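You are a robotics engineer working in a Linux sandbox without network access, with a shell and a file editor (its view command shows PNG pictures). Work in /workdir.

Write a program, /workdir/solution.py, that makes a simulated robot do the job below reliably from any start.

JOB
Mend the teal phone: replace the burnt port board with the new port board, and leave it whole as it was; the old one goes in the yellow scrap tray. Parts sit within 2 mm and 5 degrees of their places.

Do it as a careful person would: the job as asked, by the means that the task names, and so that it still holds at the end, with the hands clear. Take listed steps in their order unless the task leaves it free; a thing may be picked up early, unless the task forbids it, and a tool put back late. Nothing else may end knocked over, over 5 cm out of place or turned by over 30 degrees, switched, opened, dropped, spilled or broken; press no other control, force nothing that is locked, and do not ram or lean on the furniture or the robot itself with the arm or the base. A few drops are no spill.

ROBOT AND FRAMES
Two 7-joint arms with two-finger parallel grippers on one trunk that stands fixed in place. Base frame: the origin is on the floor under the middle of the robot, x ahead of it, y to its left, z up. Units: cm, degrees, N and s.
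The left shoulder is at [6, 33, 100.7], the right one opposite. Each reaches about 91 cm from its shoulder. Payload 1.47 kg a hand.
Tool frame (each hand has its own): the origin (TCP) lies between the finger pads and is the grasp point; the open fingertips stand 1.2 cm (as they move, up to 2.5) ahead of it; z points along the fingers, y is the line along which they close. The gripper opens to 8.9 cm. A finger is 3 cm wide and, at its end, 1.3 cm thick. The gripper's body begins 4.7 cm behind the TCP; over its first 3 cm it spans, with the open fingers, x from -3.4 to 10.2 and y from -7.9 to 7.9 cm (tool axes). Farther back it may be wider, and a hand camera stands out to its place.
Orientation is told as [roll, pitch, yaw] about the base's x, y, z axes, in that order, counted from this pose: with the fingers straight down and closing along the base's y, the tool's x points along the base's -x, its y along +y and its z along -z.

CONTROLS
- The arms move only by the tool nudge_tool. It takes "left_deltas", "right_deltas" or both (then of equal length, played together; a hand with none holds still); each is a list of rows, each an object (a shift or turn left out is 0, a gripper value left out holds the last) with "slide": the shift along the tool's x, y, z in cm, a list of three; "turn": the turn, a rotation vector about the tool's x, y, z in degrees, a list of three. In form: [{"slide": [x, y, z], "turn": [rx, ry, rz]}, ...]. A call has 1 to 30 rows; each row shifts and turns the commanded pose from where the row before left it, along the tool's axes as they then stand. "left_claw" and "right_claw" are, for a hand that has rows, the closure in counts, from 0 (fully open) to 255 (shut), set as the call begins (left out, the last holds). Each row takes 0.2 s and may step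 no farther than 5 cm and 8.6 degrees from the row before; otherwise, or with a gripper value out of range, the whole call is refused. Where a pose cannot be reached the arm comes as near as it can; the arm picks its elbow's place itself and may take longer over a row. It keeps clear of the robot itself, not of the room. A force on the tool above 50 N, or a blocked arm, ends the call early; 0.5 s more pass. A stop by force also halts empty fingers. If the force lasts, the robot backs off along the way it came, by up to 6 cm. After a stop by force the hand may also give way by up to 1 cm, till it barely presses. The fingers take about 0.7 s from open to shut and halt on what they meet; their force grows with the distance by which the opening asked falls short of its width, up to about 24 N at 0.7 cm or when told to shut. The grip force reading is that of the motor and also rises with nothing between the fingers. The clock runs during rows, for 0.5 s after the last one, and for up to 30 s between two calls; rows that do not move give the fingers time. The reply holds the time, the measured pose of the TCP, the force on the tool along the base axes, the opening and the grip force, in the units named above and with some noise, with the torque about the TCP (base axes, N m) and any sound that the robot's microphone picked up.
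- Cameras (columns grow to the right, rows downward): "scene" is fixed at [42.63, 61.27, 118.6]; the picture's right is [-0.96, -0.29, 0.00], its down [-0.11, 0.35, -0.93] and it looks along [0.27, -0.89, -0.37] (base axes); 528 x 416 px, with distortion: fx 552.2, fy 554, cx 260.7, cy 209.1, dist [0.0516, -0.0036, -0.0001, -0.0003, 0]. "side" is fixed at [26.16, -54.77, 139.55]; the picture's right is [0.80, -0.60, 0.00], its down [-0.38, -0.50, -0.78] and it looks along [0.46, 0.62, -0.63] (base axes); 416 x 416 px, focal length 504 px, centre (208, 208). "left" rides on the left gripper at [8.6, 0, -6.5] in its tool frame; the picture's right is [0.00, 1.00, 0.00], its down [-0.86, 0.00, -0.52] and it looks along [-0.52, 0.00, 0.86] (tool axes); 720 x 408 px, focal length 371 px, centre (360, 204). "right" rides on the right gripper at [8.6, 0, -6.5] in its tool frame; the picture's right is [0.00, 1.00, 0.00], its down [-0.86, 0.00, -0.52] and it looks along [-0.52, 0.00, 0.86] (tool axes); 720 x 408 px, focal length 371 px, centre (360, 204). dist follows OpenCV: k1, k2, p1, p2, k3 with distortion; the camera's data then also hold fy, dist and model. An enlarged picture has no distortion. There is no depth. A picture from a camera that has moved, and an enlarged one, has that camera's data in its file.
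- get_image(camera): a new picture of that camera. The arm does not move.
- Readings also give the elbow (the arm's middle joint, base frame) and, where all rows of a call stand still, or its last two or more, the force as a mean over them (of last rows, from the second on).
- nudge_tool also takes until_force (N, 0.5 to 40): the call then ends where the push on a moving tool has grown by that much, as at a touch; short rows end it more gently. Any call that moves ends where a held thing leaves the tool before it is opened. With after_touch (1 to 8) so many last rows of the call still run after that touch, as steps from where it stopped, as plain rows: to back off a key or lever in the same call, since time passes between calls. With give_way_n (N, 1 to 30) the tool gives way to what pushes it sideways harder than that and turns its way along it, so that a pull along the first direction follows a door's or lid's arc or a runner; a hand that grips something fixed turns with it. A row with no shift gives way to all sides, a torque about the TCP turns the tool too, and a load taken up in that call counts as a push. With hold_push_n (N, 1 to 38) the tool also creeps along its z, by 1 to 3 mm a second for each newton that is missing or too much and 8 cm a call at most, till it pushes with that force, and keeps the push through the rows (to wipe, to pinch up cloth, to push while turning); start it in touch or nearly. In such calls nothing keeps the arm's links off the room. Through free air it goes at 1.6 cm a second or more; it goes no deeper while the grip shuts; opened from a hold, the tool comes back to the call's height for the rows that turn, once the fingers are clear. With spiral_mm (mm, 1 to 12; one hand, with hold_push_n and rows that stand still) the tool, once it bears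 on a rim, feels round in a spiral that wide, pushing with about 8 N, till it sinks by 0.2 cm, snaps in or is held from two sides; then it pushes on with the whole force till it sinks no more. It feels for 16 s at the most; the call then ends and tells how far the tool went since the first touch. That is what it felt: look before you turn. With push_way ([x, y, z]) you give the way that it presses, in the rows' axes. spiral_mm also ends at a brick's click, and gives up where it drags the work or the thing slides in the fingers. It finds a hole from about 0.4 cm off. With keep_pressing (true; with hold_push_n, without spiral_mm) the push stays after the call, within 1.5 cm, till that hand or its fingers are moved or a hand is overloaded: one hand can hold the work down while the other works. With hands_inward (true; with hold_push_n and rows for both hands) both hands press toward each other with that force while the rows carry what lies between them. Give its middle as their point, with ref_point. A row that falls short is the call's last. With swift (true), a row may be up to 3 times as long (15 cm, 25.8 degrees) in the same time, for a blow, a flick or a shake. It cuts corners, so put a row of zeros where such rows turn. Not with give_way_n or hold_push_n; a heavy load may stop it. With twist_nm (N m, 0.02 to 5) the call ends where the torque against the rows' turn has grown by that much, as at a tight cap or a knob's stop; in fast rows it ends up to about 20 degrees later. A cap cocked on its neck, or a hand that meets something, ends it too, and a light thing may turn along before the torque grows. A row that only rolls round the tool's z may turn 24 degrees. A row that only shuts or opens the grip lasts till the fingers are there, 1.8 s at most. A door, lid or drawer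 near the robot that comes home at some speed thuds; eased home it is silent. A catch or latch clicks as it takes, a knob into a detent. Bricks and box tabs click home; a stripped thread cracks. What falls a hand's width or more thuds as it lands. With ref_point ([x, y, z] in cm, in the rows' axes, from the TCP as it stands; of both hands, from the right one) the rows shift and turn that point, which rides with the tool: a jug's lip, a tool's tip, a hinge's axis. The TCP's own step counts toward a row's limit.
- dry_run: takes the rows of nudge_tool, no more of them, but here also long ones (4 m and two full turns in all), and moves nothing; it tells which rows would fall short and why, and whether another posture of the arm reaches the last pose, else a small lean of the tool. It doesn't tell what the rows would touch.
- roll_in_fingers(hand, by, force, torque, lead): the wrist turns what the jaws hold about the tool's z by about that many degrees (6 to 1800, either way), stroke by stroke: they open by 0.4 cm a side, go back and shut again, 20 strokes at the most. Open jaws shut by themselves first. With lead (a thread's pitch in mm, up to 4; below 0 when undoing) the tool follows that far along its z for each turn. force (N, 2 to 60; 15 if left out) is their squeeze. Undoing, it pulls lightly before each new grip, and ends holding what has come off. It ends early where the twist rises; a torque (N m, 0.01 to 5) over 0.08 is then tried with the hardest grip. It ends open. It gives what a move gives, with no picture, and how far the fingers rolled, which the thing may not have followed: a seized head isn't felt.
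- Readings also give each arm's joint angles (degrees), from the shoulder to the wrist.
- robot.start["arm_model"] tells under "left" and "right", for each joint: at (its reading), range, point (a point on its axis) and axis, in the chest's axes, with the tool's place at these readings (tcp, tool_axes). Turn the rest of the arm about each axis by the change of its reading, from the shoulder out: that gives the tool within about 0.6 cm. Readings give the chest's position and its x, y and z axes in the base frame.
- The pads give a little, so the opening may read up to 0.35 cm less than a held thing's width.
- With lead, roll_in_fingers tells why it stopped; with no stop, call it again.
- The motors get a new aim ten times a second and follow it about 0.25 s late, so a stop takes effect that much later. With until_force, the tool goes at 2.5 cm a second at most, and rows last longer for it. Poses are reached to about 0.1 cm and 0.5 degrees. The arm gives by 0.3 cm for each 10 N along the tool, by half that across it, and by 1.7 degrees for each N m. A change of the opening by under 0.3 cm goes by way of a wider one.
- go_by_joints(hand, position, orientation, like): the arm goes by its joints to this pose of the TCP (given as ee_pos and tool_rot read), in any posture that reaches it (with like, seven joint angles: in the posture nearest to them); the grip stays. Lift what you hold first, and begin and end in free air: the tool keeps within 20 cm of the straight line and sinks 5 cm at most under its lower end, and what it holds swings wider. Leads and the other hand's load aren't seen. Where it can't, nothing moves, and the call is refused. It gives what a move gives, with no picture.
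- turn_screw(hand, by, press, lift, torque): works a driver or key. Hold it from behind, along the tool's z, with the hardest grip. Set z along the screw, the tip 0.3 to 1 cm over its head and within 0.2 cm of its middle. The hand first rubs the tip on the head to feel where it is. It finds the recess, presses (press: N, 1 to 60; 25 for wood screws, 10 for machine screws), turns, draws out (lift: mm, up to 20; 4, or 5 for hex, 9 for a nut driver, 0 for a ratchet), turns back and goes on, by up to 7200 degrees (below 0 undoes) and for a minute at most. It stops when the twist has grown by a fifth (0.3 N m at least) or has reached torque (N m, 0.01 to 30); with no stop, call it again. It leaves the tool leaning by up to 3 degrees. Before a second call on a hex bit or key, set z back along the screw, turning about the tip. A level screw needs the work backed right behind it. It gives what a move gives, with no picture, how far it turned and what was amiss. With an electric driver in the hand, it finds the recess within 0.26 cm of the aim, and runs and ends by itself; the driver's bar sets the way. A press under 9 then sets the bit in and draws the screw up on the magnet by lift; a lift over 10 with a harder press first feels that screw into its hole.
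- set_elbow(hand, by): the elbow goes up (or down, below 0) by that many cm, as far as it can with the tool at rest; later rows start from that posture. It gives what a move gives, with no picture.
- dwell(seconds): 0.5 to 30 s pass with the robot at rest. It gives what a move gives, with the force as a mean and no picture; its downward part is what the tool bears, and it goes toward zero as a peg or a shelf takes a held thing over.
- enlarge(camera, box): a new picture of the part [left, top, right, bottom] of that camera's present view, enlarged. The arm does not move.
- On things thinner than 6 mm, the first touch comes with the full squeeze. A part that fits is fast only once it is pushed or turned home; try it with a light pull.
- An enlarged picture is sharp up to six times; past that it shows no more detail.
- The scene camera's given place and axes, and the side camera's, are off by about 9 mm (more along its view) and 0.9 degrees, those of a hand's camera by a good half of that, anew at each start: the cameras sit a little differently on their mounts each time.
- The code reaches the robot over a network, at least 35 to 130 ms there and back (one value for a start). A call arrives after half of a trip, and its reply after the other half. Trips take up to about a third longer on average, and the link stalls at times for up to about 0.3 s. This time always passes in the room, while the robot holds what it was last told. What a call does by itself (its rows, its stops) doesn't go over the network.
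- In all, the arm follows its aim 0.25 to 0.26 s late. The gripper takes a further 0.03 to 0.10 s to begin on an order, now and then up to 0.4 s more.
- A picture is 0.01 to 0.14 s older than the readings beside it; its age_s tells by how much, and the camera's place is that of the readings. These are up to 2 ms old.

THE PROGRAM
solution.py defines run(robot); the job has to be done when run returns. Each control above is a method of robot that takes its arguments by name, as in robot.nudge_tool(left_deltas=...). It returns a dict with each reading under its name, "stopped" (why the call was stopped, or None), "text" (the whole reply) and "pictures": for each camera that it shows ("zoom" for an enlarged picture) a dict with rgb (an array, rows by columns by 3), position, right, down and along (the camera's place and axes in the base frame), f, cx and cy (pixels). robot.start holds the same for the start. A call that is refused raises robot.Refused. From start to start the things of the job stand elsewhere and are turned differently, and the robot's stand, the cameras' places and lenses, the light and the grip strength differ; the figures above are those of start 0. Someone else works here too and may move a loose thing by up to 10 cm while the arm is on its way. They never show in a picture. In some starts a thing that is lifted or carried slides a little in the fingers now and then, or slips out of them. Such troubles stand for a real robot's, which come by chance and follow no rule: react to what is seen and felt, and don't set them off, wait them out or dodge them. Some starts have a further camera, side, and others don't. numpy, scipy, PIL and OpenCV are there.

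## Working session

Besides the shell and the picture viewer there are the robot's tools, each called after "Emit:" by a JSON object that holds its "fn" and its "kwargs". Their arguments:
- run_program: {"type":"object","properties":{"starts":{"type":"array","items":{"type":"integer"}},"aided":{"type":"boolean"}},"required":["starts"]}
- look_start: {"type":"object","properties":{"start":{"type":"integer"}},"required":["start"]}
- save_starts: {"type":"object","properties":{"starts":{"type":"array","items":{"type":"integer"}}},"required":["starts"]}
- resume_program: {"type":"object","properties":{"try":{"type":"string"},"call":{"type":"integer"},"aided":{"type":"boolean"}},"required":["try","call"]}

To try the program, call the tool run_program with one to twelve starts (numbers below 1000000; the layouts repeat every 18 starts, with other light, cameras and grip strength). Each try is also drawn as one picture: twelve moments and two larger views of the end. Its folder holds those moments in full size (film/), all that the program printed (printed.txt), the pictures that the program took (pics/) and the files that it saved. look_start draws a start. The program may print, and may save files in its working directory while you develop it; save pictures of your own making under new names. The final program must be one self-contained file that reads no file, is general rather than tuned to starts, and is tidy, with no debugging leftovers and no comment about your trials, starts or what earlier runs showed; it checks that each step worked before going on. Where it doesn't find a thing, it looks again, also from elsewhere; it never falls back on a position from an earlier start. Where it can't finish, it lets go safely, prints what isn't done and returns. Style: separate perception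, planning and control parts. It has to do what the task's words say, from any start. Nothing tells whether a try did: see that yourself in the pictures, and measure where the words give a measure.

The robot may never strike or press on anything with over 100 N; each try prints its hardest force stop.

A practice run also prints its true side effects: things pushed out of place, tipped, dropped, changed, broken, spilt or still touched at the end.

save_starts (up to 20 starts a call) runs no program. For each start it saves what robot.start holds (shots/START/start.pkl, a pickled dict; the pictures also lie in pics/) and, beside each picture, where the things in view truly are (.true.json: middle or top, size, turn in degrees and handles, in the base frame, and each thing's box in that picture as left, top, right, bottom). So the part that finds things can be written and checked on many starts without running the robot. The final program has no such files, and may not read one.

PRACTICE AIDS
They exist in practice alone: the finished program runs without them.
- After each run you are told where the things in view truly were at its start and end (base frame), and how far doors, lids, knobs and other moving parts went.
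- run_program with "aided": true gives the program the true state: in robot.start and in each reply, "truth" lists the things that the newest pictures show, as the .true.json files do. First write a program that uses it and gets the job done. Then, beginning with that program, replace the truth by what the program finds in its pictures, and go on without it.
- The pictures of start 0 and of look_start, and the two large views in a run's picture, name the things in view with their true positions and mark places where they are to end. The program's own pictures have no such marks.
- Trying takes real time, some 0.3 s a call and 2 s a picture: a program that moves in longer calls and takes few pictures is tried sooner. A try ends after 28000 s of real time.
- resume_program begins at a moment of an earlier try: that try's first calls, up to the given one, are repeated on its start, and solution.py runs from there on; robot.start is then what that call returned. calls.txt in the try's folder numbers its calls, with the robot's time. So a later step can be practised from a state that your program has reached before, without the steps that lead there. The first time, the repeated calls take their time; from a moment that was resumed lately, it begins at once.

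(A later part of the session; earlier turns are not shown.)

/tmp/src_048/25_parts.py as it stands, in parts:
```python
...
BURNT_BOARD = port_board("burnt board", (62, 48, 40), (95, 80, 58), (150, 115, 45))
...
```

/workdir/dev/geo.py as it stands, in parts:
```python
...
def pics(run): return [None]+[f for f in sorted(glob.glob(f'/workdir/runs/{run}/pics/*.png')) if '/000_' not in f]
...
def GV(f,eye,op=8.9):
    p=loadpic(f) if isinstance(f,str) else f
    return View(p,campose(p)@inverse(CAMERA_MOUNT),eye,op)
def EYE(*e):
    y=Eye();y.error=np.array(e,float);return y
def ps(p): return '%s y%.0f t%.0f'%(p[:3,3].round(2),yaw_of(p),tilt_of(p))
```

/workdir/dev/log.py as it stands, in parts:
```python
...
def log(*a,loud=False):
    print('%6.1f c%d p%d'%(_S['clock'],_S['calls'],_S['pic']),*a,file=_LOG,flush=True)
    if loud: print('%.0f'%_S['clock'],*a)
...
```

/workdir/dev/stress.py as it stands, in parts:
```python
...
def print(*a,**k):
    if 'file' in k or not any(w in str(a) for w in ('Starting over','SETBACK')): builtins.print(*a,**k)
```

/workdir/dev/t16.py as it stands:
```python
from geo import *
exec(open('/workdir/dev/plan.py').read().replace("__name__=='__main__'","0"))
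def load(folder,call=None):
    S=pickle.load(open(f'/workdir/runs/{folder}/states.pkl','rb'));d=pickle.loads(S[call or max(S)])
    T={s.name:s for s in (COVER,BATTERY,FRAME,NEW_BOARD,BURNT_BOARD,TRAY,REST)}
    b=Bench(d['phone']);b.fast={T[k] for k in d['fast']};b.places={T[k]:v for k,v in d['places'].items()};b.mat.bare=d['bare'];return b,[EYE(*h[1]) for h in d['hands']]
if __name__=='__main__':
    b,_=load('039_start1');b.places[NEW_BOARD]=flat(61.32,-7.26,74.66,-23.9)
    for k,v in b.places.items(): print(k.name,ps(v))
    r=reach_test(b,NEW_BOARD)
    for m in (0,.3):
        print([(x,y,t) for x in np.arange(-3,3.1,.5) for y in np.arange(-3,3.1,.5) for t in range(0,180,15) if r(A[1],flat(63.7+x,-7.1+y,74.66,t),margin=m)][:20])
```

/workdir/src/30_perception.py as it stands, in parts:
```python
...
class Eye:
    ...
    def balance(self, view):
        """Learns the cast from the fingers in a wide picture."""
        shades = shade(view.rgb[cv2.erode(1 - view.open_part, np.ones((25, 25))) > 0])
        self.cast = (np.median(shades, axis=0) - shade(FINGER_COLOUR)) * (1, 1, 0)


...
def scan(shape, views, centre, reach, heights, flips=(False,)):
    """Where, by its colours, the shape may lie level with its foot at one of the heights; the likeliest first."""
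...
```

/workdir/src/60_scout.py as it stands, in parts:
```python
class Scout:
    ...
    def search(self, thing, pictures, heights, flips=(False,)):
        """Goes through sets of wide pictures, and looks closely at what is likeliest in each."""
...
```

```bash
cd /workdir; sed -n 278,296p src/40_planning.py; cat dev/log.py dev/stress.py dev/geo.py dev/sum.sh dev/l.sh dev/ed.py
```

```text
    top = part.centre(bench.places[part]) + UP * part.high[2] / 2
    change = at_height(target, place[2, 3]) @ inverse(place)
    offsets = sorted(itertools.product((0, -0.8, 0.8, -1.6, 1.6), (0, -1, 1), [0]), key=norm)
    yaws = sorted(yaw_of(place) + np.arange(0, 360, 45), key=lambda yaw: abs(yaw % 360 - 180))
    for offset, yaw in itertools.product(offsets, yaws):
        start = shut_tips_at(arm, top + place[:3, :3] @ offset, yaw, lean)
        yield Push(arm, start, change @ start, True, target)


def shoves(bench, arm, part, target, lean):
    """Ways to push the part to the target with the side of the shut fingers, the lowest first."""
    place = bench.places[part]
    x, y, _ = (target - place)[:3, 3]
    bearing = math.degrees(math.atan2(y, x))
    course = flat(*part.centre(place)[:2], part.lowest(place), bearing)
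    first, last = (apply(inverse(course) @ stop, part.corners)[:, 0].min() - FINGER_HALF_WIDTH
                   for stop in (place, target))
    for aside, rise, yaw in itertools.product((0, -1, 1, -2.2, 2.2), np.arange(0.1, 3, 0.2), (bearing, bearing + 180)):
        start = shut_tips_at(arm, apply(course, (first - 0.5, aside, rise)), yaw, lean)


# ---- development log
import time as _time
np.set_printoptions(suppress=True,precision=2,linewidth=200)
_LOG=open('log.txt','w');_S={'pic':0,'truth':{},'clock':0,'calls':0}
NAMES={'cover':'teal back cover','battery':'orange phone battery','frame':'grey speaker frame','new board':'new port board','burnt board':'burnt port board','scrap tray':'yellow scrap tray'}
def log(*a,loud=False):
    print('%6.1f c%d p%d'%(_S['clock'],_S['calls'],_S['pic']),*a,file=_LOG,flush=True)
    if loud: print('%.0f'%_S['clock'],*a)
def ps(p): return 'None' if p is None else '%s y%.1f t%.1f'%(p[:3,3],yaw_of(p),tilt_of(p))
def tr(thing):
    t=_S['truth'].get(NAMES.get(thing.name));return ' TRUE %s y%d t%d'%(t['centre'],t['yaw'],t['tilt']) if t else ''
class _Spy:
    def __init__(s,r): s.r=r;s.start=r.start;s.Refused=r.Refused
    def __getattr__(s,n):
        def f(**k):
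            r=getattr(s.r,n)(**k);_S['calls']+=1;_S['pic']+=len(r.get('pictures') or {});_S['clock']=r.get('clock',_S['clock'])
            for t in r.get('truth',[]): _S['truth'][t['name']]=t
            h=[l for l in r['text'].splitlines() if l.startswith('heard')]
            if n in('nudge_tool','go_by_joints'):
                sd='left' if 'left_deltas' in k or k.get('hand')=='left' else 'right'
                log('    .',sd[0],len(k.get(sd+'_deltas',[])),r[sd+'_ee_pos'],r[sd+'_tool_rot'],'F',r[sd+'_wrist_force'],'w',r[sd+'_gripper_width'],r[sd+'_gripper_force'],(r['stopped'] or '')[:60],*h)
            if 'out of reach' in r['text']: log('SHORT',r['text'][:700].replace('\n',' | '),r.get('left_joint angles'),r.get('right_joint angles'))
            return r
        return f
def _wrap(owner,name,say):
    f=owner[name] if isinstance(owner,dict) else getattr(owner,name)
    def g(*a,**k):
        t=_time.process_time()
        try: r=f(*a,**k)
        except Setback as e:
            if not hasattr(e,'said'): e.said=1;log('SETBACK in',name,e,loud=True)
            raise
        s=say(r,*a,**k)
        if s: log(name,s,'(%.1fs)'%(_time.process_time()-t))
        return r
    owner.__setitem__(name,g) if isinstance(owner,dict) else setattr(owner,name,g)
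_G=globals()
_wrap(_G,'identify',lambda r,s,v,*a:'%s q%.2f %s eye %s%s'%(s.name,r.quality,ps(r.place),v[0].eye.error.round(3).tolist(),tr(s)))
_wrap(_G,'calibrate_eye',lambda r,s,v,*a:'%s n%d q%.2f %s eye %s%s'%(s.name,len(v),r.quality,ps(r.place),v[0].eye.error.round(3).tolist(),tr(s)))
_wrap(_G,'scan',lambda r,s,v,c,reach,*a:reach>3 and '%s %d %s'%(s.name,len(r),' | '.join('%.2f %s'%(k.score,ps(k.place)) for k in r[:3])))
_wrap(_G,'plan_move',lambda r,b,a,g:'%s %s '%(g.part.name,type(g).__name__)+('%s %s w%.1f cost %.0f tool %s yaw %.0f lean %s -> %s'%(type(r.goal).__name__,r.arm.side,r.grip.width,r.grip.cost,(t:=b.places[g.part]@inverse(r.grip.in_hand))[:3,3],r.arm.wound(yaw_and_lean(t)[0]),yaw_and_lean(t)[1][:2].round(),ps(r.target)) if isinstance(r,Carry) else '%s %s %s -> %s'%('drag' if r.on_top else 'shove',r.arm.side,ps(r.start),ps(r.end)) if r else 'NONE'))
_wrap(_G,'fit',lambda r,s,g,v,leeway=None,**k:leeway is LYING and len(v)==1 and '%s q%.2f %s'%(s.name,r.quality,difference(g,r.place)[[0,1,5]]))
_wrap(Mover,'seat',lambda r,s,p,t:'%s clicked %s miss %s'%(p.name,s.hand.snapped,apply(s.hand.pose,(0,0,2.5))-apply(t,(0,0,2.5))))
_wrap(Hand,'feel_round',lambda r,s,*a:'%s F %s'%(s.pose[:3,3],s.reading('wrist_force')))
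_wrap(Hand,'press',lambda r,s,*a:'%s F %s'%(s.pose[:3,3],s.reading('wrist_force')))
_wrap(Hands,'use',lambda r,s,a:None)
_wrap(Hand,'go_to',lambda r,s,a:'%s %s'%(s.side,a[0]))
_wrap(Repair,'advance',lambda r,s,g:r and 'DONE %s %s %s'%(g.part.name,type(g).__name__,_S.get('d') if isinstance(g,InSeat) else ''))
_met=InSeat.is_met
def _is_met(g):
    _S['d']=difference(g.bench.seat(g.part),g.bench.places[g.part]);return _met(g)
InSeat.is_met=_is_met
_run=run
def run(robot):
    t=_time.time();_run(_Spy(robot));log('END real %.0f cpu %.0f'%(_time.time()-t,_time.process_time()),loud=True)
import pickle as _pk
_SH={s.name:s for s in (COVER,BATTERY,FRAME,NEW_BOARD,BURNT_BOARD,TRAY,REST)}
_adv=Repair.advance
def _advance(s,g):
    b=s.bench;nm=lambda t:[getattr(k,'name','mat') for k in t]
    _S.setdefault('states',{})[_S['calls']]=_pk.dumps(dict(phone=b.phone,fast=nm(b.fast),places={k.name:v for k,v in b.places.items()},bare=b.mat.bare,known=nm(s.scout.known),lost=nm(s.scout.lost),
        hands=[(h.aim,h.eye.error,h.eye.calibrated,h is s.hands.working) for h in s.hands.both]))
    _pk.dump(_S['states'],open('states.pkl','wb'))
    return _adv(s,g)
Repair.advance=_advance
def restore(robot,folder,call):
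    "the program's state at a call of an earlier try"
    d=_pk.loads(_pk.load(open(f'/workdir/runs/{folder}/states.pkl','rb'))[call])
    st=_pk.load(open('/workdir/shots/%d/start.pkl'%(int(folder.split('start')[1])%18),'rb'));robot.start={**st,**robot.start,'pictures':st['pictures']}
    hands=Hands(_Spy(robot));_S['calls']=call
    for h,(aim,err,cal,w) in zip(hands.both,d['hands']):
        h.aim,h.eye.error,h.eye.calibrated=aim,err,cal
        if w: hands.working=h
    r=Repair.__new__(Repair);r.hands,r.scout=hands,Scout(hands);r.bench=r.scout.bench=b=Bench(d['phone']);r.mover=Mover(hands,r.scout)
    T={**_SH,'mat':b.mat};b.fast={T[k] for k in d['fast']};b.places={T[k]:v for k,v in d['places'].items()};b.mat.bare=d['bare']
    r.scout.known={T[k] for k in d['known']};r.scout.lost={T[k] for k in d['lost']}
    return r
def drop(r,part,xy,lean=(0,0,0),spin=0,more=0):
    "takes the part and lets it fall over xy"
    b=r.bench
    if part not in r.scout.known: r.scout.locate(part)
    ways=pick_ups(b,{r.hands.working.arm:0},part,list(grips(part,b.places[part][2,2]<0)))
    for _ in range(3):
        try: grip=r.mover.take(part,ways[0][2]);break
        except Setback: r.mover.back_off();r.scout.locate(part);ways=pick_ups(b,{r.hands.working.arm:0},part,list(grips(part,b.places[part][2,2]<0)))
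    h=r.hands.working
    h.move(overhead(b,part,grip,h.aim),speed=3)
    y=h.arm.sign*np.clip(abs(h.arm.wound(yaw_and_lean(h.aim)[0]))+spin,40,290)
    t=pose((0,0,70),tool_rotation(y,lean));t[:2,3]=np.array(xy)-part.centre(t@grip.in_hand)[:2]
    h.move(overhead(b,part,grip,t,more),speed=14,rest=1)
    h.held_width=None;h.move(rest=2,opening=grip.width+2)
    b.places[part]=flat(*xy,b.level);r.scout.lost.add(part);r.scout.known-={part,b.mat};r.mover.back_off()
def scenario(r,goal,name,*a,**k):
    r.scout.known.discard(r.bench.mat)
    t=_S['clock'];log('SCENARIO',name,a,k)
    try:
        drop(r,goal.part,*a,**k);t=_S['clock'];p=_S['pic'];r.reach(goal);print(name,'ok %.0fs'%(_S['clock']-t),'pic',p);return True
    except (Unfinished,Setback) as e: print(name,'FAILED at %.0f'%_S['clock'],e);return False
# ---- development only: lets go of every part once on each of its ways
_carry,_transfer,_done=Mover.carry,Mover.transfer,set()
def _tf(s,part,move):
    s.key=(part.name,type(move.goal).__name__)
    return _transfer(s,part,move)
def _cy(s,part,grip,end):
    R=_S.setdefault('rng',np.random.default_rng(int(abs(s.bench.phone[:3,3].sum())*1e6)))
    if s.key in _done or s.key[1]=='NoneType' or (part.radius>3 and s.key[1]=='Aside' and (part.name,'InSeat') in _done) or R.random()>P_DROP.get(part.name,.6):
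        _done.add(s.key);return _carry(s,part,grip,end)
    _done.add(s.key);h=s.hand
    first,last=(overhead(s.bench,part,grip,t) for t in (h.aim,end))
    h.move(first,speed=3)
    path=h.steps(first,last,7);k=int(R.integers(0,len(path)))
    h.move(path[k],speed=14)
    w=h.held_width;h.held_width=None;h.move(*path[k:k+3],speed=14,opening=w+1.5)
    log('DROP',*s.key,ps(path[k]@grip.in_hand))
    raise Setback('x')
Mover.transfer,Mover.carry=_tf,_cy
P_DROP={'new board':1,'burnt board':1}
import builtins
def print(*a,**k):
    if 'file' in k or not any(w in str(a) for w in ('Starting over','SETBACK')): builtins.print(*a,**k)
import json,glob,sys,pickle,time
for f in sorted(glob.glob('/workdir/src/[1-4]*.py')): exec(open(f).read())
np.set_printoptions(suppress=True,precision=3,linewidth=170)
def loadpic(f):
    p=json.load(open(f[:-4]+'.json'));p={k:(np.array(v) if isinstance(v,list) else v) for k,v in p.items()}
    p['rgb']=cv2.imread(f)[:,:,::-1].copy();return p
def pics(run): return [None]+[f for f in sorted(glob.glob(f'/workdir/runs/{run}/pics/*.png')) if '/000_' not in f]
def draw(v,shape,place,span=.1):
    e=find_edges(v,shape,place,span);im=np.ascontiguousarray(v.rgb.astype('u1'))
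    px=v.project(place,shape.points[e.index])[0];g=edge_gaps(e,shape,place)[0]
    for p,f,d in zip(px,e.found,g): cv2.circle(im,(int(p[0]*16),int(p[1]*16)),24,(0,255,0) if f and abs(d)<.03 else ((255,255,0) if f else (255,0,255)),-1,cv2.LINE_AA,4)
    return im
def save(ims,cols,name='a'):
    ims=list(ims)+[ims[0]*0]*(-len(ims)%cols)
    cv2.imwrite(f'/workdir/pics/{name}.png',np.vstack([np.hstack(ims[i:i+cols]) for i in range(0,len(ims),cols)])[:,:,::-1])
def dims(shape,pairs,span=.12):
    "refit each block's faces; pairs = (view, place)"
    rows=[]
    for v,place in pairs:
        e=find_edges(v,shape,place,span);g,J=edge_gaps(e,shape,place)
        rows+=[(i,gg,j[:3],f) for i,gg,j,f in zip(e.index,g,J,e.found)]
    owner=np.concatenate([np.full(len(outline(B,min(.3,shape.radius/16))[0])*(1+(B.z[0]!=B.z[1])),b) for b,B in enumerate(shape.blocks)])
    for b,B in enumerate(shape.blocks):
        A=[];y=[];n=0
        for i,g,j,f in rows:
            if owner[i]!=b: continue
            n+=1
            if not f: continue
            a=np.zeros(6);o=shape.outward[i];ax=int(abs(o[1])>.5);a[2*ax+int(o[ax]>0)]=j[ax];a[4+int(shape.face[i]>0)]=j[2];A.append(a);y.append(-g)
        if not A: continue
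        A=np.array(A);y=np.array(y);x=np.zeros(6)
        for s in (.1,.05,.03,.02,.02):
            w=s*s/(s*s+(A@x-y)**2)**2;x=np.linalg.solve(A.T*w@A+np.eye(6)/.05**2,A.T*w@y)
        print('  ',b,(np.array(B[:3]).ravel()+x).round(3),'d',x.round(2),'found %.2f in %.2f res %.3f'%(len(y)/n,(abs(A@x-y)<.03).sum()/n,np.median(abs(A@x-y))))
def campose(p):
    u,_,vt=np.linalg.svd(np.c_[p['right'],p['down'],p['along']]);return pose(p['position'],u@vt)
def GV(f,eye,op=8.9):
    p=loadpic(f) if isinstance(f,str) else f
    return View(p,campose(p)@inverse(CAMERA_MOUNT),eye,op)
def EYE(*e):
    y=Eye();y.error=np.array(e,float);return y
def ps(p): return '%s y%.0f t%.0f'%(p[:3,3].round(2),yaw_of(p),tilt_of(p))
#!/bin/bash
# short summary of runs
for p in "$@"; do for r in /workdir/runs/$p*; do echo "== $(basename $r): $(grep -E '^.{12,22} +\. .*heard' $r/log.txt | sed 's/.*heard: //' | tr '\n' ' ')"; grep -E 'SETBACK|DONE.*InSeat|END' $r/log.txt | sed -E 's/ c[0-9]+ p[0-9]+//; s/advance DONE //; s/InSeat //; s/\([0-9.]+s\)//; s/ +/ /g' | cut -c1-130; done; done
#!/bin/bash
# l.sh run from to [all]
awk -v a=$2 -v b=$3 '$1>=a && $1<=b' /workdir/runs/$1*/log.txt | { [ -z "$4" ] && grep -v '    \. ' || cat; } | sed -E 's/eye \[[^]]*\]//; s/\([0-9.]+s\)//; s/ +/ /g; s/new board //' | cut -c1-175
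def sub(p,a,b):
    import glob
    p=glob.glob(f'/workdir/src/{p}*')[0]
    s=open(p).read();assert s.count(a)==1,(p,a,s.count(a));open(p,'w').write(s.replace(a,b))
def between(p,a,b,new):
    import glob
    p=glob.glob(f'/workdir/src/{p}*')[0]
    s=open(p).read();i=s.index(a);j=s.index(b,i) if b else len(s);open(p,'w').write(s[:i]+new+s[j:])
```

```bash
cd /workdir; cat dev/plan2.py dev/fall3.py dev/fall4.py dev/show.py; ls runs | tail -40
```

```text
__name__='x';exec(open('/workdir/dev/plan.py').read())
rng=np.random.default_rng(int(sys.argv[1]))
for n in list(range(18))*int(sys.argv[2]):
    ph,bo,ty=layout(n);ph=shifted(ph,(*rng.normal(0,.05,2),0))
    b=bench_for(ph,bo,ty)
    if len(sys.argv)>3:
        th=[TRAY,NEW_BOARD][rng.integers(2)]
        for _ in range(100):
            a=rng.uniform(0,6.28);pl=shifted(b.places[th],rng.uniform(4,10)*np.array([math.cos(a),math.sin(a),0]))
            bx=TRAY.boxes if th is TRAY else REST.boxes;fr=shifted(pl,UP*(74.3-pl[2,3]))
            if -6<pl[0,3]-ph[0,3]<13 and not any(boxes_meet(fr,bx,*o) for o in [(b.phone,PHONE.boxes),(b.places[REST],REST.boxes) if th is TRAY else (b.places[TRAY],TRAY.boxes)]): b.note(th,pl);break
    g=b.mat.grid-ph[:3,3];e=rng.uniform(0,.9,4)
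    b.mat.bare=(g[...,0]>-10.6+e[0])&(g[...,0]<18-e[1])&(g[...,1]>-29+e[2])&(g[...,1]<28-e[3])
    t=time.time();print(n,*play(b),'%.0fs'%(time.time()-t),*([th.name,b.places[TRAY][:2,3].round(),b.places[REST][:2,3].round()] if len(sys.argv)>3 else []),flush=True)
"recovery loop in my own model, till there is a grip"
import sys;args=sys.argv[1:];sys.argv=['x'];exec(open('/workdir/dev/fall.py').read())
from collections import Counter
C=pickle.load(open('/workdir/dev/falls.pkl','rb'));R=Counter();t0=time.time();slow=0
def do(b,p,m):
    b.pushes.append(m);free=set(b.places)-b.fast
    ex='<body name="f" pos="0 0 0"><joint type="slide" axis="1 0 0" damping="40" stiffness="3000"/><joint type="slide" axis="0 1 0" damping="40" stiffness="3000"/><joint type="slide" axis="0 0 1" damping="40" stiffness="%g"/><joint type="hinge" axis="0 0 1" damping=".1" stiffness="5" armature=".001"/><geom type="box" mass=".2" friction="0.53" pos="%s" quat="%s" size=".0145 .013 .03"/></body>'%(0 if m.on_top else 3000,v(m.start[:3,2]*(tip_reach(0)-3)),q(m.start[:3,:3]))
    ex=ex.replace('pos="0 0 0"','pos="%s" gravcomp="1"'%v(m.start[:3,3]+UP*1*m.on_top))
    mm,d=world(b,free,ex);way=(m.end-m.start)[:3,3]/100;ang=turn_of(m.end[:3,:3]@m.start[:3,:3].T)[2];N=int(norm(way)/.03/.02)+1
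    if m.on_top: d.qfrc_applied[-2]=-1-p.radius;mujoco.mj_step(mm,d,700)
    for k in range(N):
        mm.qpos_spring[-4:-2]=way[:2]*(k+1)/N;mm.qpos_spring[-1]=math.radians(ang)*(k+1)/N;mujoco.mj_step(mm,d,20)
        if norm(d.qpos[-4:-2]-mm.qpos_spring[-4:-2])*3000>8: break
    for t in free: b.places[t]=read(mm,d,t)
    mm,d=world(b,free);mujoco.mj_step(mm,d,600)
    for t in free: b.places[t]=read(mm,d,t)
sel=[int(a) for a in args[2:]] or range(int(args[0]),len(C),int(args[1]))
for i in sel:
    b,g,w=rebuild(C[i]);p=g.part;out=[];ok=False;T0=tilt_of(b.places[p])
    for g in [Aside(b,p)]*(p is FRAME)+[g]:
      ok=False
      for k in range(10):
        P=b.places[p]
        if P[2,3]<70: out.append('OFF');break
        if g.is_met(): ok=True;break
        t1=time.time();m=plan_move(b,{a:15*(a is not w) for a in A},g);slow=max(slow,time.time()-t1)
        if m is None: out.append('NONE');break
        w=m.arm
        if isinstance(m,Push) and not m.goal:
            do(b,p,m);out.append('%s%.0f>%.1f/t%.0f'%('D' if m.on_top else 'S',norm((m.end-m.start)[:3,3]),norm((b.places[p]-P)[:2,3]),tilt_of(b.places[p])))
        elif m.goal and type(g) is InSeat: b.places[p]=m.target;b.fast.add(p);out.append('seat')
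        else: fall(b,p,shifted(m.target,.03*UP),(0,0,0),(0,0,0));out.append('c(%.0f,%.0f)t%.0f'%(*m.target[:2,3],tilt_of(b.places[p])))
      if not ok: break
    R[ok,len(out)]+=1
    if not ok or len(out)>4 or args[2:] or T0>90: print(i,C[i][0],p.name,'t%.0f'%T0,(inverse(b.phone)@C[i][5][p.name])[:3,3].round(1),*out,'ok' if ok else 'FAIL',flush=True)
print(sorted(R.items()),time.time()-t0,slow)
import sys;args=sys.argv[1:];sys.argv=['x'];exec(open('/workdir/dev/fall.py').read())
C=pickle.load(open('/workdir/dev/falls.pkl','rb'))
def top(b,p,m,title):
    im=np.full((360,360,3),255,'u1');c=p.centre(b.places[p])
    px=lambda P:np.c_[180-(P[:,1]-c[1])*12,180-(P[:,0]-c[0])*12].astype('i4')
    lo,hi=b.mat.extent();cv2.rectangle(im,*px(np.array([lo,hi])).tolist(),(255,200,200),1)
    def bx(f,B,col):
        for k in B: cv2.polylines(im,[cv2.convexHull(px(apply(f,corners_of([k]))))],True,col,1)
    for f,B in b.obstacles(p)[1:]: bx(f,B,(120,120,120))
    bx(b.places[p],p.boxes,(0,0,255))
    if m:
        bx(m.target,p.boxes,(0,200,0))
        for t in (m.start,m.end): bx(t,SHUT_HAND[[0,2]],(255,0,0))
    cv2.putText(im,title,(4,14),0,.45,(0,0,0));im[-1]=0;im[:,-1]=0;return im
ims=[]
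for i in map(int,args):
    b,g,w=rebuild(C[i]);p=g.part;m=plan_way_out(b,{a:15*(a is not w) for a in A},p);c=p.centre(b.places[p])
    ims.append(top(b,p,m,'%d %s t%.0f sl %.0f %.0f'%(i,p.name,tilt_of(b.places[p]),*[a.slack_at(c+2.4*UP) for a in A])))
save(ims,4)
from geo import *
P=pics(sys.argv[1]);ims=[]
w=int(sys.argv[2])
for p in sys.argv[3:]:
    im=cv2.resize(loadpic(P[int(p)])['rgb'],(1440//w,816//w),interpolation=cv2.INTER_AREA);cv2.putText(im,p,(4,16),0,.6,(255,255,0),2);ims.append(im)
save(ims,w)
041_start30
041_start33
041_start34
042_start24
043_start24
044_start33
045_start33
046_start33
047_start33
048_start39
048_start42
048_start49
048_start53
048_start58
048_start63
049_start100
049_start101
049_start102
049_start103
049_start104
049_start105
049_start106
049_start107
049_start108
049_start109
049_start110
049_start111
050_start108
051_start108
052_start33
053_start105
054_start200
054_start201
054_start202
054_start203
054_start204
054_start205
054_start206
054_start207
054_start208
```

```bash
cd /workdir; cat src/*.py > solution.py; cp -r src /tmp/src_055pre; cat dev/plan.py dev/fall.py | cut -c1-260
```

```text
exec(open('/workdir/dev/geo.py').read())
def layout(n):
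    tr={}
    for f in glob.glob(f'/workdir/shots/{n}/pics/*.true.json'):
        for t in json.load(open(f))['things']: tr[t['name']]=t
    c,nb,ty=tr['teal back cover'],tr['new port board'],tr.get('yellow scrap tray')
    if ty is None: ty={'centre':{4:(77.3,15),11:(66.6,11.5),13:(76,-3),17:(72,9)}[n],'yaw':0}
    return flat(*c['centre'][:2],76.35,-90),flat(*nb['centre'][:2],75.4,nb['yaw']),flat(*ty['centre'][:2],74.2,ty['yaw'])
st=pickle.load(open('/workdir/shots/3/start.pkl','rb'));A=[Arm(st,'left'),Arm(st,'right')]
def bench_for(phone,board,tray):
    b=Bench(phone);b.note(TRAY,tray);b.note(NEW_BOARD,board);g=b.mat.grid-phone[:3,3]
    b.mat.bare=(g[...,0]>-10.4)&(g[...,0]<17.9)&(g[...,1]>-28.8)&(g[...,1]<27.8);return b
def play(b,verbose=False):
    out=[];w=max(A,key=lambda a:a.slack(pose(b.phone[:3,3],tool_rotation(180))));sw=0
    for G,p in ((Aside,COVER),(Aside,BATTERY),(Aside,FRAME),(InTray,BURNT_BOARD),(InSeat,NEW_BOARD),(InSeat,FRAME),(InSeat,BATTERY),(InSeat,COVER)):
        g=G(b,p)
        for k in range(5):
            if g.is_met(): break
            m=plan_move(b,{a:15*(a is not w) for a in A},g)
            if m is None or k==4: return out+['FAIL '+p.name]
            t=[pl@inverse(m.grip.in_hand) for pl in (b.places[p],m.target)]
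            w=m.arm;b.places[p]=m.target;b.fast.discard(p)
            lean=max(norm(yaw_and_lean(x)[1]) for x in t)
            out.append('%s%s%s'%(p.name[:2],w.side[0].upper(),'(%.0f,%.0f)'%tuple(m.target[:2,3]) if G is Aside or not m.goal else '')+('' if m.goal else '*')+('/%.0f'%lean if lean>1 else '')+('~%.1f'%s if (s:=min(w.slack(x) for x in t))<1.5 else '')+('!' if p
            if m.goal and G is InSeat and p is not NEW_BOARD: b.fast.add(p)
    return out
if __name__=='__main__':
  for n in map(int,sys.argv[1:]) if sys.argv[1:] else range(18):
    t=time.time();print(n,*play(bench_for(*layout(n))),'%.0fs'%(time.time()-t),flush=True)
"my own rough model: where parts land when they fall along a carry"
__name__='x';exec(open('/workdir/dev/plan.py').read())
import mujoco,copy
MASS={COVER:.012,BATTERY:.03,FRAME:.015,NEW_BOARD:.004,BURNT_BOARD:.004,TRAY:.05,REST:.03}
def q(R): x,y,z,w=Rotation.from_matrix(R).as_quat();return '%g %g %g %g'%(w,x,y,z)
def v(a): return ' '.join('%g'%(k/100) for k in a)
def geoms(boxes,m=None):
    vol=np.prod(boxes[:,1]-boxes[:,0],axis=1)
    return ''.join('<geom type="box" pos="%s" size="%s" %s/>'%(v(b.mean(0)),v((b[1]-b[0])/2),'mass="%g"'%(m*w/vol.sum()) if m else '') for b,w in zip(boxes,vol))
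def world(b,free,extra=''):
    s='<mujoco><option timestep="0.001" cone="elliptic" impratio="3"/><default><geom friction="0.5 0.002 0.0001" solref="0.004 1" solimp="0.95 0.99 0.0003"/></default><worldbody><geom type="plane" size="2 2 1" pos="0 0 %g"/>'%(b.level/100)
    s+='<body pos="%s" quat="%s">%s</body>'%(v(b.phone[:3,3]),q(b.phone[:3,:3]),geoms(PHONE.boxes))
    for t,p in b.places.items():
        s+='<body name="%s" pos="%s" quat="%s">%s%s</body>'%(t.name,v(p[:3,3]),q(p[:3,:3]),'<freejoint/>'*(t in free),geoms(TRAY_WALLS if t is TRAY else t.boxes,MASS[t]))
    m=mujoco.MjModel.from_xml_string(s+extra+'</worldbody></mujoco>');return m,mujoco.MjData(m)
def read(m,d,t): k=d.body(t.name);return pose(k.xpos*100,k.xmat.reshape(3,3).copy())
def fall(b,part,place,vel,spin):
    b.places[part]=place;m,d=world(b,{part});d.qvel[:3]=np.array(vel)/100;d.qvel[3:6]=spin
    mujoco.mj_step(m,d,900);b.places[part]=read(m,d,part)
def clone(b):
    c=copy.copy(b);c.places=dict(b.places);c.fast=set(b.fast);c.failed_grips=[];c.pushes=[];return c
def cases(n,rng,per):
    b=bench_for(*layout(n));w=max(A,key=lambda a:a.slack(pose(b.phone[:3,3],tool_rotation(180))))
    for G,p in ((Aside,COVER),(Aside,BATTERY),(Aside,FRAME),(InTray,BURNT_BOARD),(InSeat,NEW_BOARD),(InSeat,FRAME),(InSeat,BATTERY),(InSeat,COVER)):
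        g=G(b,p)
        while not g.is_met():
            m=plan_move(b,{a:15*(a is not w) for a in A},g);w=m.arm;b.fast.discard(p)
            ends=[overhead(b,p,m.grip,pl@inverse(m.grip.in_hand)) for pl in (b.places[p],m.target)]
            ys=[w.wound(yaw_of(e@pose(rotation=FINGERS_DOWN))) for e in ends];way=ends[1][:3,3]-ends[0][:3,3];T=max(norm(way)/14,abs(ys[1]-ys[0])/41)
            for s in rng.uniform(0,1,per):
                c=clone(b);t=pose(ends[0][:3,3]+s*way,turn(UP*s*(ys[1]-ys[0]))@ends[0][:3,:3])
                fall(c,p,t@m.grip.in_hand,way/T*rng.uniform(.5,1.1),rng.normal(0,1.5,3))
                yield n,G.__name__,p.name,A.index(w),c.phone,{k.name:x for k,x in c.places.items()},[k.name for k in c.fast]
            b.places[p]=m.target
            if m.goal and G is InSeat and p is not NEW_BOARD: b.fast.add(p)
SH={s.name:s for s in MASS}
def rebuild(case):
    n,G,p,w,phone,places,fast=case;b=bench_for(*layout(n));b.places={SH[k]:x for k,x in places.items()};b.fast={SH[k] for k in fast}
    return b,globals()[G](b,SH[p]),A[w]
if sys.argv[1:]==['make']:
    rng=np.random.default_rng(0);C=[c for n in range(18) for c in cases(n,rng,4)];pickle.dump(C,open('/workdir/dev/falls.pkl','wb'));print(len(C))
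    for name in SH:
        t=np.array([tilt_of(c[5][name]) for c in C if c[2]==name])
        if len(t): print(name,len(t),np.histogram(t,[0,3,8,15,25,40,60,120,181])[0])
```

```bash
cd /workdir; dev/l.sh 054_start207 150 520 | grep -v '^ *[0-9.]* c[0-9]* p[0-9]* fit' | head -70
```

```text
 161.2 c101 p32 DROP battery Aside [60.35 11.82 77.5 ] y-90.1 t0.0
 161.2 c101 p32 SETBACK in advance x
 168.1 c106 p34 scan battery 1 0.56 [60.43 11.51 74.16] y-90.0 t0.0 
 176.9 c112 p37 identify battery q0.96 [60.32 11.7 74.71] y-89.7 t10.1 
 176.9 c112 p37 plan_move battery Aside Aside left w4.4 cost 9 tool [60.29 13.61 76.85] yaw 270 lean [-10. -1.] -> [59.01 17.02 74.16] y-90.1 t0.0 
 182.1 c116 p39 plan_move battery Aside Aside left w4.4 cost 9 tool [60.29 13.61 76.85] yaw 270 lean [-10. -1.] -> [59.01 20.02 74.16] y-90.1 t0.0 
 194.0 c123 p40 SETBACK in advance the fingers missed the part
 204.0 c130 p43 identify battery q0.85 [60.07 17.93 74.2 ] y-91.2 t0.0 
 204.0 c130 p43 advance DONE battery Aside 
 204.0 c130 p43 plan_move frame Aside Aside left w5.2 cost 2 tool [63.01 -3.28 78.63] yaw 270 lean [-0. -0.] -> [ 60.01 -15.98 74.16] y179.9 t0.0 
 211.6 c134 p45 plan_move frame Aside Aside left w5.2 cost 2 tool [63.01 -3.28 78.63] yaw 270 lean [-0. -0.] -> [ 60.01 -15.98 74.16] y179.9 t0.0 
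 244.5 c154 p48 identify frame q0.89 [ 60.08 -15.99 74.19] y180.0 t0.0 
 244.5 c154 p48 advance DONE frame Aside 
 250.7 c156 p48 go_to left (34, 42, 103, 90) 
 252.4 c157 p48 go_to right (52, 20, 100, 90) 
 256.2 c159 p49 identify frame q0.93 [ 59.86 -15.66 73.92] y-179.8 t0.0 
 279.5 c175 p57 calibrate_eye frame n9 q0.89 [ 60.09 -15.98 74.17] y180.0 t0.0 
 288.8 c181 p60 identify scrap tray q0.78 [ 75.51 -17.96 74.17] y90.0 t0.0 
 288.8 c181 p60 plan_move burnt board InTray InTray right w1.6 cost 9 tool [63.05 5.99 79.04] yaw -180 lean [-0. -7.] -> [ 75.51 -17.96 74.57] y-90.0 t0.0 
 301.9 c189 p60 DROP burnt board InTray [67.38 -2.4 77.26] y-90.0 t0.0
 301.9 c189 p60 SETBACK in advance x
 311.1 c196 p63 identify scrap tray q0.94 [ 75.5 -17.98 74.17] y90.0 t0.0 
 315.3 c200 p65 scan burnt board 8 0.50 [68.13 -2.65 74.59] y150.0 t180.0 | 0.33 [60.07 -0.11 74.59] y0.0 t180.0 | 0.29 [60.07 3.11 74.59] y0.0 t180.0 
 324.6 c206 p68 identify burnt board q0.72 [67.97 -2.78 75. ] y154.9 t160.6 
 324.6 c206 p68 plan_move burnt board InTray drag left [67.73 -1.59 77.46] y-71.7 t180.0 -> [69.31 1.53 77.46] y-71.7 t180.0 
 336.1 c210 p70 plan_move burnt board InTray drag left [67.73 -1.59 77.46] y-71.7 t180.0 -> [69.31 1.53 77.46] y-71.7 t180.0 
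 346.5 c211 p70 go_to right (34, 42, 103, 90) 
 348.9 c212 p70 go_to left (52, 20, 100, 90) 
 358.4 c218 p73 identify burnt board q0.80 [67.94 -2.78 74.92] y155.1 t160.4 
 358.4 c218 p73 plan_move burnt board InTray drag right [68.42 -1.95 77.39] y18.4 t180.0 -> [68.27 0.54 77.39] y18.4 t180.0 
 371.7 c220 p73 go_to left (34, 42, 103, 90) 
 373.5 c221 p73 go_to right (52, 20, 100, 90) 
 381.9 c227 p76 identify burnt board q0.72 [67.98 -2.77 75. ] y-25.6 t161.7 
 381.9 c227 p76 plan_move burnt board InTray drag left [67.74 -1.58 77.46] y-72.1 t180.0 -> [69.34 1.54 77.46] y-72.1 t180.0 
 392.5 c229 p76 go_to right (34, 42, 103, 90) 
 394.9 c230 p76 go_to left (52, 20, 100, 90) 
 404.4 c236 p79 identify burnt board q0.80 [67.95 -2.8 74.9 ] y-25.1 t160.4 
 404.4 c236 p79 plan_move burnt board InTray drag right [68.43 -1.97 77.36] y18.2 t180.0 -> [68.29 0.53 77.36] y18.2 t180.0 
 417.5 c238 p79 go_to left (34, 42, 103, 90) 
 419.9 c239 p79 go_to right (52, 20, 100, 90) 
 429.0 c245 p82 identify burnt board q0.71 [67.96 -2.77 74.93] y-25.5 t161.4 
 429.0 c245 p82 plan_move burnt board InTray drag right [68.45 -1.94 77.39] y17.9 t180.0 -> [68.32 0.55 77.39] y17.9 t180.0 
 455.8 c257 p86 identify scrap tray q0.94 [ 75.5 -17.96 74.18] y90.0 t0.0 
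 459.4 c261 p88 scan burnt board 11 0.41 [68.07 -2.58 74.59] y150.0 t180.0 | 0.33 [60.47 -0.28 75.79] y0.0 t180.0 | 0.29 [60.47 2.95 75.79] y0.0 t180.0 
 469.0 c267 p91 identify burnt board q0.75 [67.98 -2.59 74.88] y156.5 t163.2 
 469.0 c267 p91 plan_move burnt board InTray drag right [68.42 -1.74 77.34] y20.3 t180.0 -> [69.04 -0.38 77.34] y20.3 t180.0 
 482.4 c271 p93 plan_move burnt board InTray drag right [68.42 -1.74 77.34] y20.3 t180.0 -> [69.04 -0.38 77.34] y20.3 t180.0 
 508.4 c283 p97 identify scrap tray q0.94 [ 75.51 -17.97 74.17] y90.0 t0.0 
 511.9 c287 p99 scan burnt board 10 0.40 [67.91 -2.61 74.59] y-15.0 t180.0 | 0.32 [60.77 -0.08 76.74] y0.0 t180.0 | 0.28 [60.77 2.69 76.74] y0.0 t180.0 
```

```bash
cd /workdir; grep -n "DROP" runs/054_start208/log.txt | cut -c1-150; dev/l.sh 054_start208 200 700 | grep -v ' fit ' | grep -v 'scrap tray' | head -60
```

```text
75: 124.0 c79 p21 DROP frame Aside [67.85  4.93 77.37] y-98.0 t0.0
122: 196.3 c129 p35 DROP burnt board InTray [70.73 14.13 77.32] y-92.7 t0.0
 208.9 c140 p40 scan burnt board 5 0.31 [65.79 5.2 76.77] y0.0 t180.0 | 0.19 [70.63 4.97 74.62] y0.0 t180.0 | 0.17 [63.26 19.25 74.62] y90.0 t180.0 
 217.9 c146 p43 identify burnt board q0.66 [65.89 4.44 75.81] y0.2 t127.1 
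 227.5 c152 p46 identify burnt board q0.86 [70.18 5.73 75.17] y0.4 t3.6 
 227.5 c152 p46 plan_move burnt board InTray NONE 
 244.3 c156 p48 plan_move burnt board InTray NONE 
 258.6 c157 p48 go_to left (52, 20, 100, 90) 
 258.6 c157 p48 END real 236 cpu 37
```

```bash
cd /workdir; ls runs/054_start208/pics | head -20; grep -E "calibrate_eye|go_to" runs/054_start20[0378]/log.txt | cut -c1-200; ls dev/t1[5-8].py; cat dev/t18.py | head -30
```

```text
000_left.json
000_left.png
000_right.json
000_right.png
000_scene.json
000_scene.png
000_side.json
000_side.png
005_zoom.json
005_zoom.png
008_left.json
008_left.png
010_zoom.json
010_zoom.png
013_left.json
013_left.png
015_zoom.json
015_zoom.png
017_zoom.json
017_zoom.png
runs/054_start200/log.txt:   3.5 c1 p0 go_to right (34, 42, 103, 90) (0.0s)
runs/054_start200/log.txt:   5.9 c2 p0 go_to left (52, 20, 100, 90) (0.0s)
runs/054_start200/log.txt:  33.0 c20 p9 calibrate_eye cover n9 q0.91 [53.    5.99 76.33] y-89.9 t0.0 eye [0.201, -0.227, 0.557, -0.212, 0.091, -0.016] (0.9s)
runs/054_start200/log.txt: 184.9 c115 p35 go_to left (34, 42, 103, 90) (0.0s)
runs/054_start200/log.txt: 186.7 c116 p35 go_to right (52, 20, 100, 90) (0.0s)
runs/054_start200/log.txt: 213.4 c134 p44 calibrate_eye cover n9 q0.92 [62.11  6.88 74.17] y-90.0 t0.0 eye [0.444, -0.296, -0.254, 0.439, 0.188, -0.064] (0.9s)
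runs/054_start200/log.txt: 360.8 c227 p85 go_to right (34, 42, 103, 90) (0.0s)
runs/054_start200/log.txt: 362.6 c228 p85 go_to left (52, 20, 100, 90) (0.0s)
runs/054_start200/log.txt: 369.1 c232 p85 go_to left (52, 20, 100, 90) (0.0s)
runs/054_start200/log.txt: 458.6 c288 p112 go_to left (34, 42, 103, 90) (0.0s)
runs/054_start200/log.txt: 460.3 c289 p112 go_to right (52, 20, 100, 90) (0.0s)
runs/054_start200/log.txt: 523.2 c334 p131 go_to right (52, 20, 100, 90) (0.0s)
runs/054_start200/log.txt: 648.1 c413 p168 go_to right (52, 20, 100, 90) (0.0s)
runs/054_start200/log.txt: 795.1 c500 p209 go_to right (34, 42, 103, 90) (0.0s)
runs/054_start200/log.txt: 796.7 c501 p209 go_to left (52, 20, 100, 90) (0.0s)
runs/054_start200/log.txt: 910.6 c568 p238 go_to left (34, 42, 103, 90) (0.0s)
runs/054_start200/log.txt: 912.4 c569 p238 go_to right (52, 20, 100, 90) (0.0s)
runs/054_start200/log.txt: 945.8 c587 p246 go_to right (34, 42, 103, 90) (0.0s)
runs/054_start200/log.txt: 947.5 c588 p246 go_to left (52, 20, 100, 90) (0.0s)
runs/054_start200/log.txt:1001.6 c609 p256 go_to left (52, 20, 100, 90) (0.0s)
runs/054_start203/log.txt:   3.1 c1 p0 go_to right (34, 42, 103, 90) (0.0s)
runs/054_start203/log.txt:   5.4 c2 p0 go_to left (52, 20, 100, 90) (0.0s)
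runs/054_start203/log.txt:  34.1 c20 p9 calibrate_eye cover n9 q0.90 [68.01  6.02 76.29] y-90.0 t0.0 eye [-0.339, 0.249, -0.062, -0.57, 0.241, -0.485] (0.9s)
runs/054_start203/log.txt: 296.8 c187 p64 go_to left (34, 42, 103, 90) (0.0s)
runs/054_start203/log.txt: 298.4 c188 p64 go_to right (52, 20, 100, 90) (0.0s)
runs/054_start203/log.txt: 325.3 c206 p73 calibrate_eye battery n9 q0.97 [59.14 -3.93 74.22] y0.8 t0.0 eye [0.261, 0.277, -1.241, 0.197, -0.298, 0.215] (0.9s)
runs/054_start203/log.txt: 406.4 c248 p90 go_to right (52, 20, 100, 90) (0.0s)
runs/054_start207/log.txt:   3.5 c1 p0 go_to right (34, 42, 103, 90) (0.0s)
runs/054_start207/log.txt:   5.9 c2 p0 go_to left (52, 20, 100, 90) (0.0s)
runs/054_start207/log.txt:  33.0 c20 p9 calibrate_eye cover n9 q0.92 [63.01  1.02 76.31] y-90.1 t0.0 eye [0.031, 0.234, -0.02, -0.119, 0.07, 0.486] (0.8s)
runs/054_start207/log.txt: 250.7 c156 p48 go_to left (34, 42, 103, 90) (0.0s)
runs/054_start207/log.txt: 252.4 c157 p48 go_to right (52, 20, 100, 90) (0.0s)
runs/054_start207/log.txt: 279.5 c175 p57 calibrate_eye frame n9 q0.89 [ 60.09 -15.98  74.17] y180.0 t0.0 eye [0.362, -0.306, -0.206, -0.163, -0.069, 0.193] (1.1s)
runs/054_start207/log.txt: 346.5 c211 p70 go_to right (34, 42, 103, 90) (0.0s)
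runs/054_start207/log.txt: 348.9 c212 p70 go_to left (52, 20, 100, 90) (0.0s)
runs/054_start207/log.txt: 371.7 c220 p73 go_to left (34, 42, 103, 90) (0.0s)
runs/054_start207/log.txt: 373.5 c221 p73 go_to right (52, 20, 100, 90) (0.0s)
runs/054_start207/log.txt: 392.5 c229 p76 go_to right (34, 42, 103, 90) (0.0s)
runs/054_start207/log.txt: 394.9 c230 p76 go_to left (52, 20, 100, 90) (0.0s)
runs/054_start207/log.txt: 417.5 c238 p79 go_to left (34, 42, 103, 90) (0.0s)
runs/054_start207/log.txt: 419.9 c239 p79 go_to right (52, 20, 100, 90) (0.0s)
runs/054_start207/log.txt:1013.5 c541 p187 go_to right (52, 20, 100, 90) (0.0s)
runs/054_start208/log.txt:   3.5 c1 p0 go_to right (34, 42, 103, 90) (0.0s)
runs/054_start208/log.txt:   5.8 c2 p0 go_to left (52, 20, 100, 90) (0.0s)
runs/054_start208/log.txt:  32.4 c20 p9 calibrate_eye cover n9 q0.93 [67.99  6.02 76.34] y-89.8 t0.0 eye [0.075, -0.316, 0.575, 0.773, 0.069, 0.035] (0.8s)
runs/054_start208/log.txt: 258.6 c157 p48 go_to left (52, 20, 100, 90) (0.0s)
dev/t15.py
dev/t16.py
dev/t17.py
dev/t18.py
exec(open('t16.py').read().split("if __name__")[0])
b,eyes=load('044_start33');P=pics('044_start33')
print([p.split('/')[-1] for p in P[59:66]])
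V=[GV(P[i],eyes[0]) for i in (62,63,64)]
true=pose(rotation=turn((0,-41,0))@turn(UP*-90));true[:3,3]=np.array((54,11.9,75.8))-true[:3,:3]@BATTERY.middle
f=fit(BATTERY,true,V);print(f.quality,ps(f.place),ps(true))
g=flat(54.49,12,75.41,-90);f2=identify(BATTERY,V,g,b.heights(BATTERY));print(f2.quality,ps(f2.place))
for c in scan(BATTERY,V,g[:3,3],3,b.heights(BATTERY)): print(c.score,ps(c.place))
for l in LEANS:
    k=fit(BATTERY,nudged(g,(0,0,0,*l,0)),V);print(l,round(k.quality,2),ps(k.place))
save([draw(v,BATTERY,x.place) for x in (f,f2) for v in V],3)
st=pickle.load(open('/workdir/shots/15/start.pkl','rb'));a=Arm(st,'left')
for z in (80,82.8,84,92): print(a.slack(pose((70.72,9.87,z),Rotation.from_euler('xyz',(-.1,5.9,-82.3),degrees=True).as_matrix()@FINGERS_DOWN)))
```

```bash
cd /workdir/dev; cat > t19.py <<'EOF'
from geo import *
import re
def eyes_of(run):
    E={};side='left'
    for l in open(f'/workdir/runs/{run}/log.txt'):
        m=re.search(r'go_to (\w+) \(52',l)
        if m: side=m[1]
        if 'calibrate_eye' in l: E[side]=EYE(*eval(re.search(r'eye (\[[^]]*\]) \(',l)[1]))
    for s,e in E.items(): e.balance(GV(f'/workdir/runs/{run}/pics/000_{s}.png',e,8.87))
    return E
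def views(run,ids,E):
    P=pics(run);return [GV(P[i],E['left' if 'left' in P[i] else 'right']) for i in ids]
if __name__=='__main__':
  for run,ids,true in (('054_start200',(48,49),(54.2,8.6)),('054_start203',(47,48),(68.3,9.6)),('054_start208',(39,40),(71,15.1)),('054_start207',(64,65),(68,-2.8))):
    E=eyes_of(run);V=views(run,ids,E)
    c=scan(BURNT_BOARD,V,np.r_[true,74.2]+(1,-2,0),12,74.15+np.array([0,1.2,2.15]),(False,True))
    print(run,true,{k:e.cast.round(3) for k,e in E.items()});
    for k in c[:4]: print('   %.2f'%k.score,ps(k.place))
EOF
python t19.py
```

```text
054_start200 (54.2, 8.6) {'left': array([-0.04 ,  0.013, -0.   ]), 'right': array([-0.012, -0.003, -0.   ])}
   0.29 [54.28  8.44 76.73] y90 t180
   0.21 [41.15  0.38 76.73] y0 t180
   0.14 [51.75  4.76 75.78] y0 t180
   0.11 [52.9  18.58 74.58] y90 t180
054_start203 (68.3, 9.6) {'left': array([-0.066,  0.046,  0.   ]), 'right': array([-0.081,  0.05 ,  0.   ])}
   0.40 [68.15  9.67 76.73] y90 t180
   0.12 [69.3  21.42 74.58] y0 t180
   0.11 [62.85 -3.22 75.78] y0 t180
   0.10 [58.94 -3.22 74.58] y90 t180
054_start208 (71, 15.1) {'left': array([-0.032, -0.012, -0.   ])}
   0.17 [70.85 14.71 75.78] y-135 t180
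   0.14 [66.47  7.8  74.58] y0 t180
   0.11 [66.47  3.43 74.58] y0 t180
054_start207 (68, -2.8) {'left': array([-0.008,  0.002,  0.   ]), 'right': array([-0.012, -0.001,  0.   ])}
   0.52 [68.08 -2.73 74.58] y150 t180
   0.13 [60.48  0.04 75.78] y0 t180
   0.11 [61.4   4.18 74.58] y0 t180
   0.10 [ 54.95 -14.93  76.73] y0 t180
```

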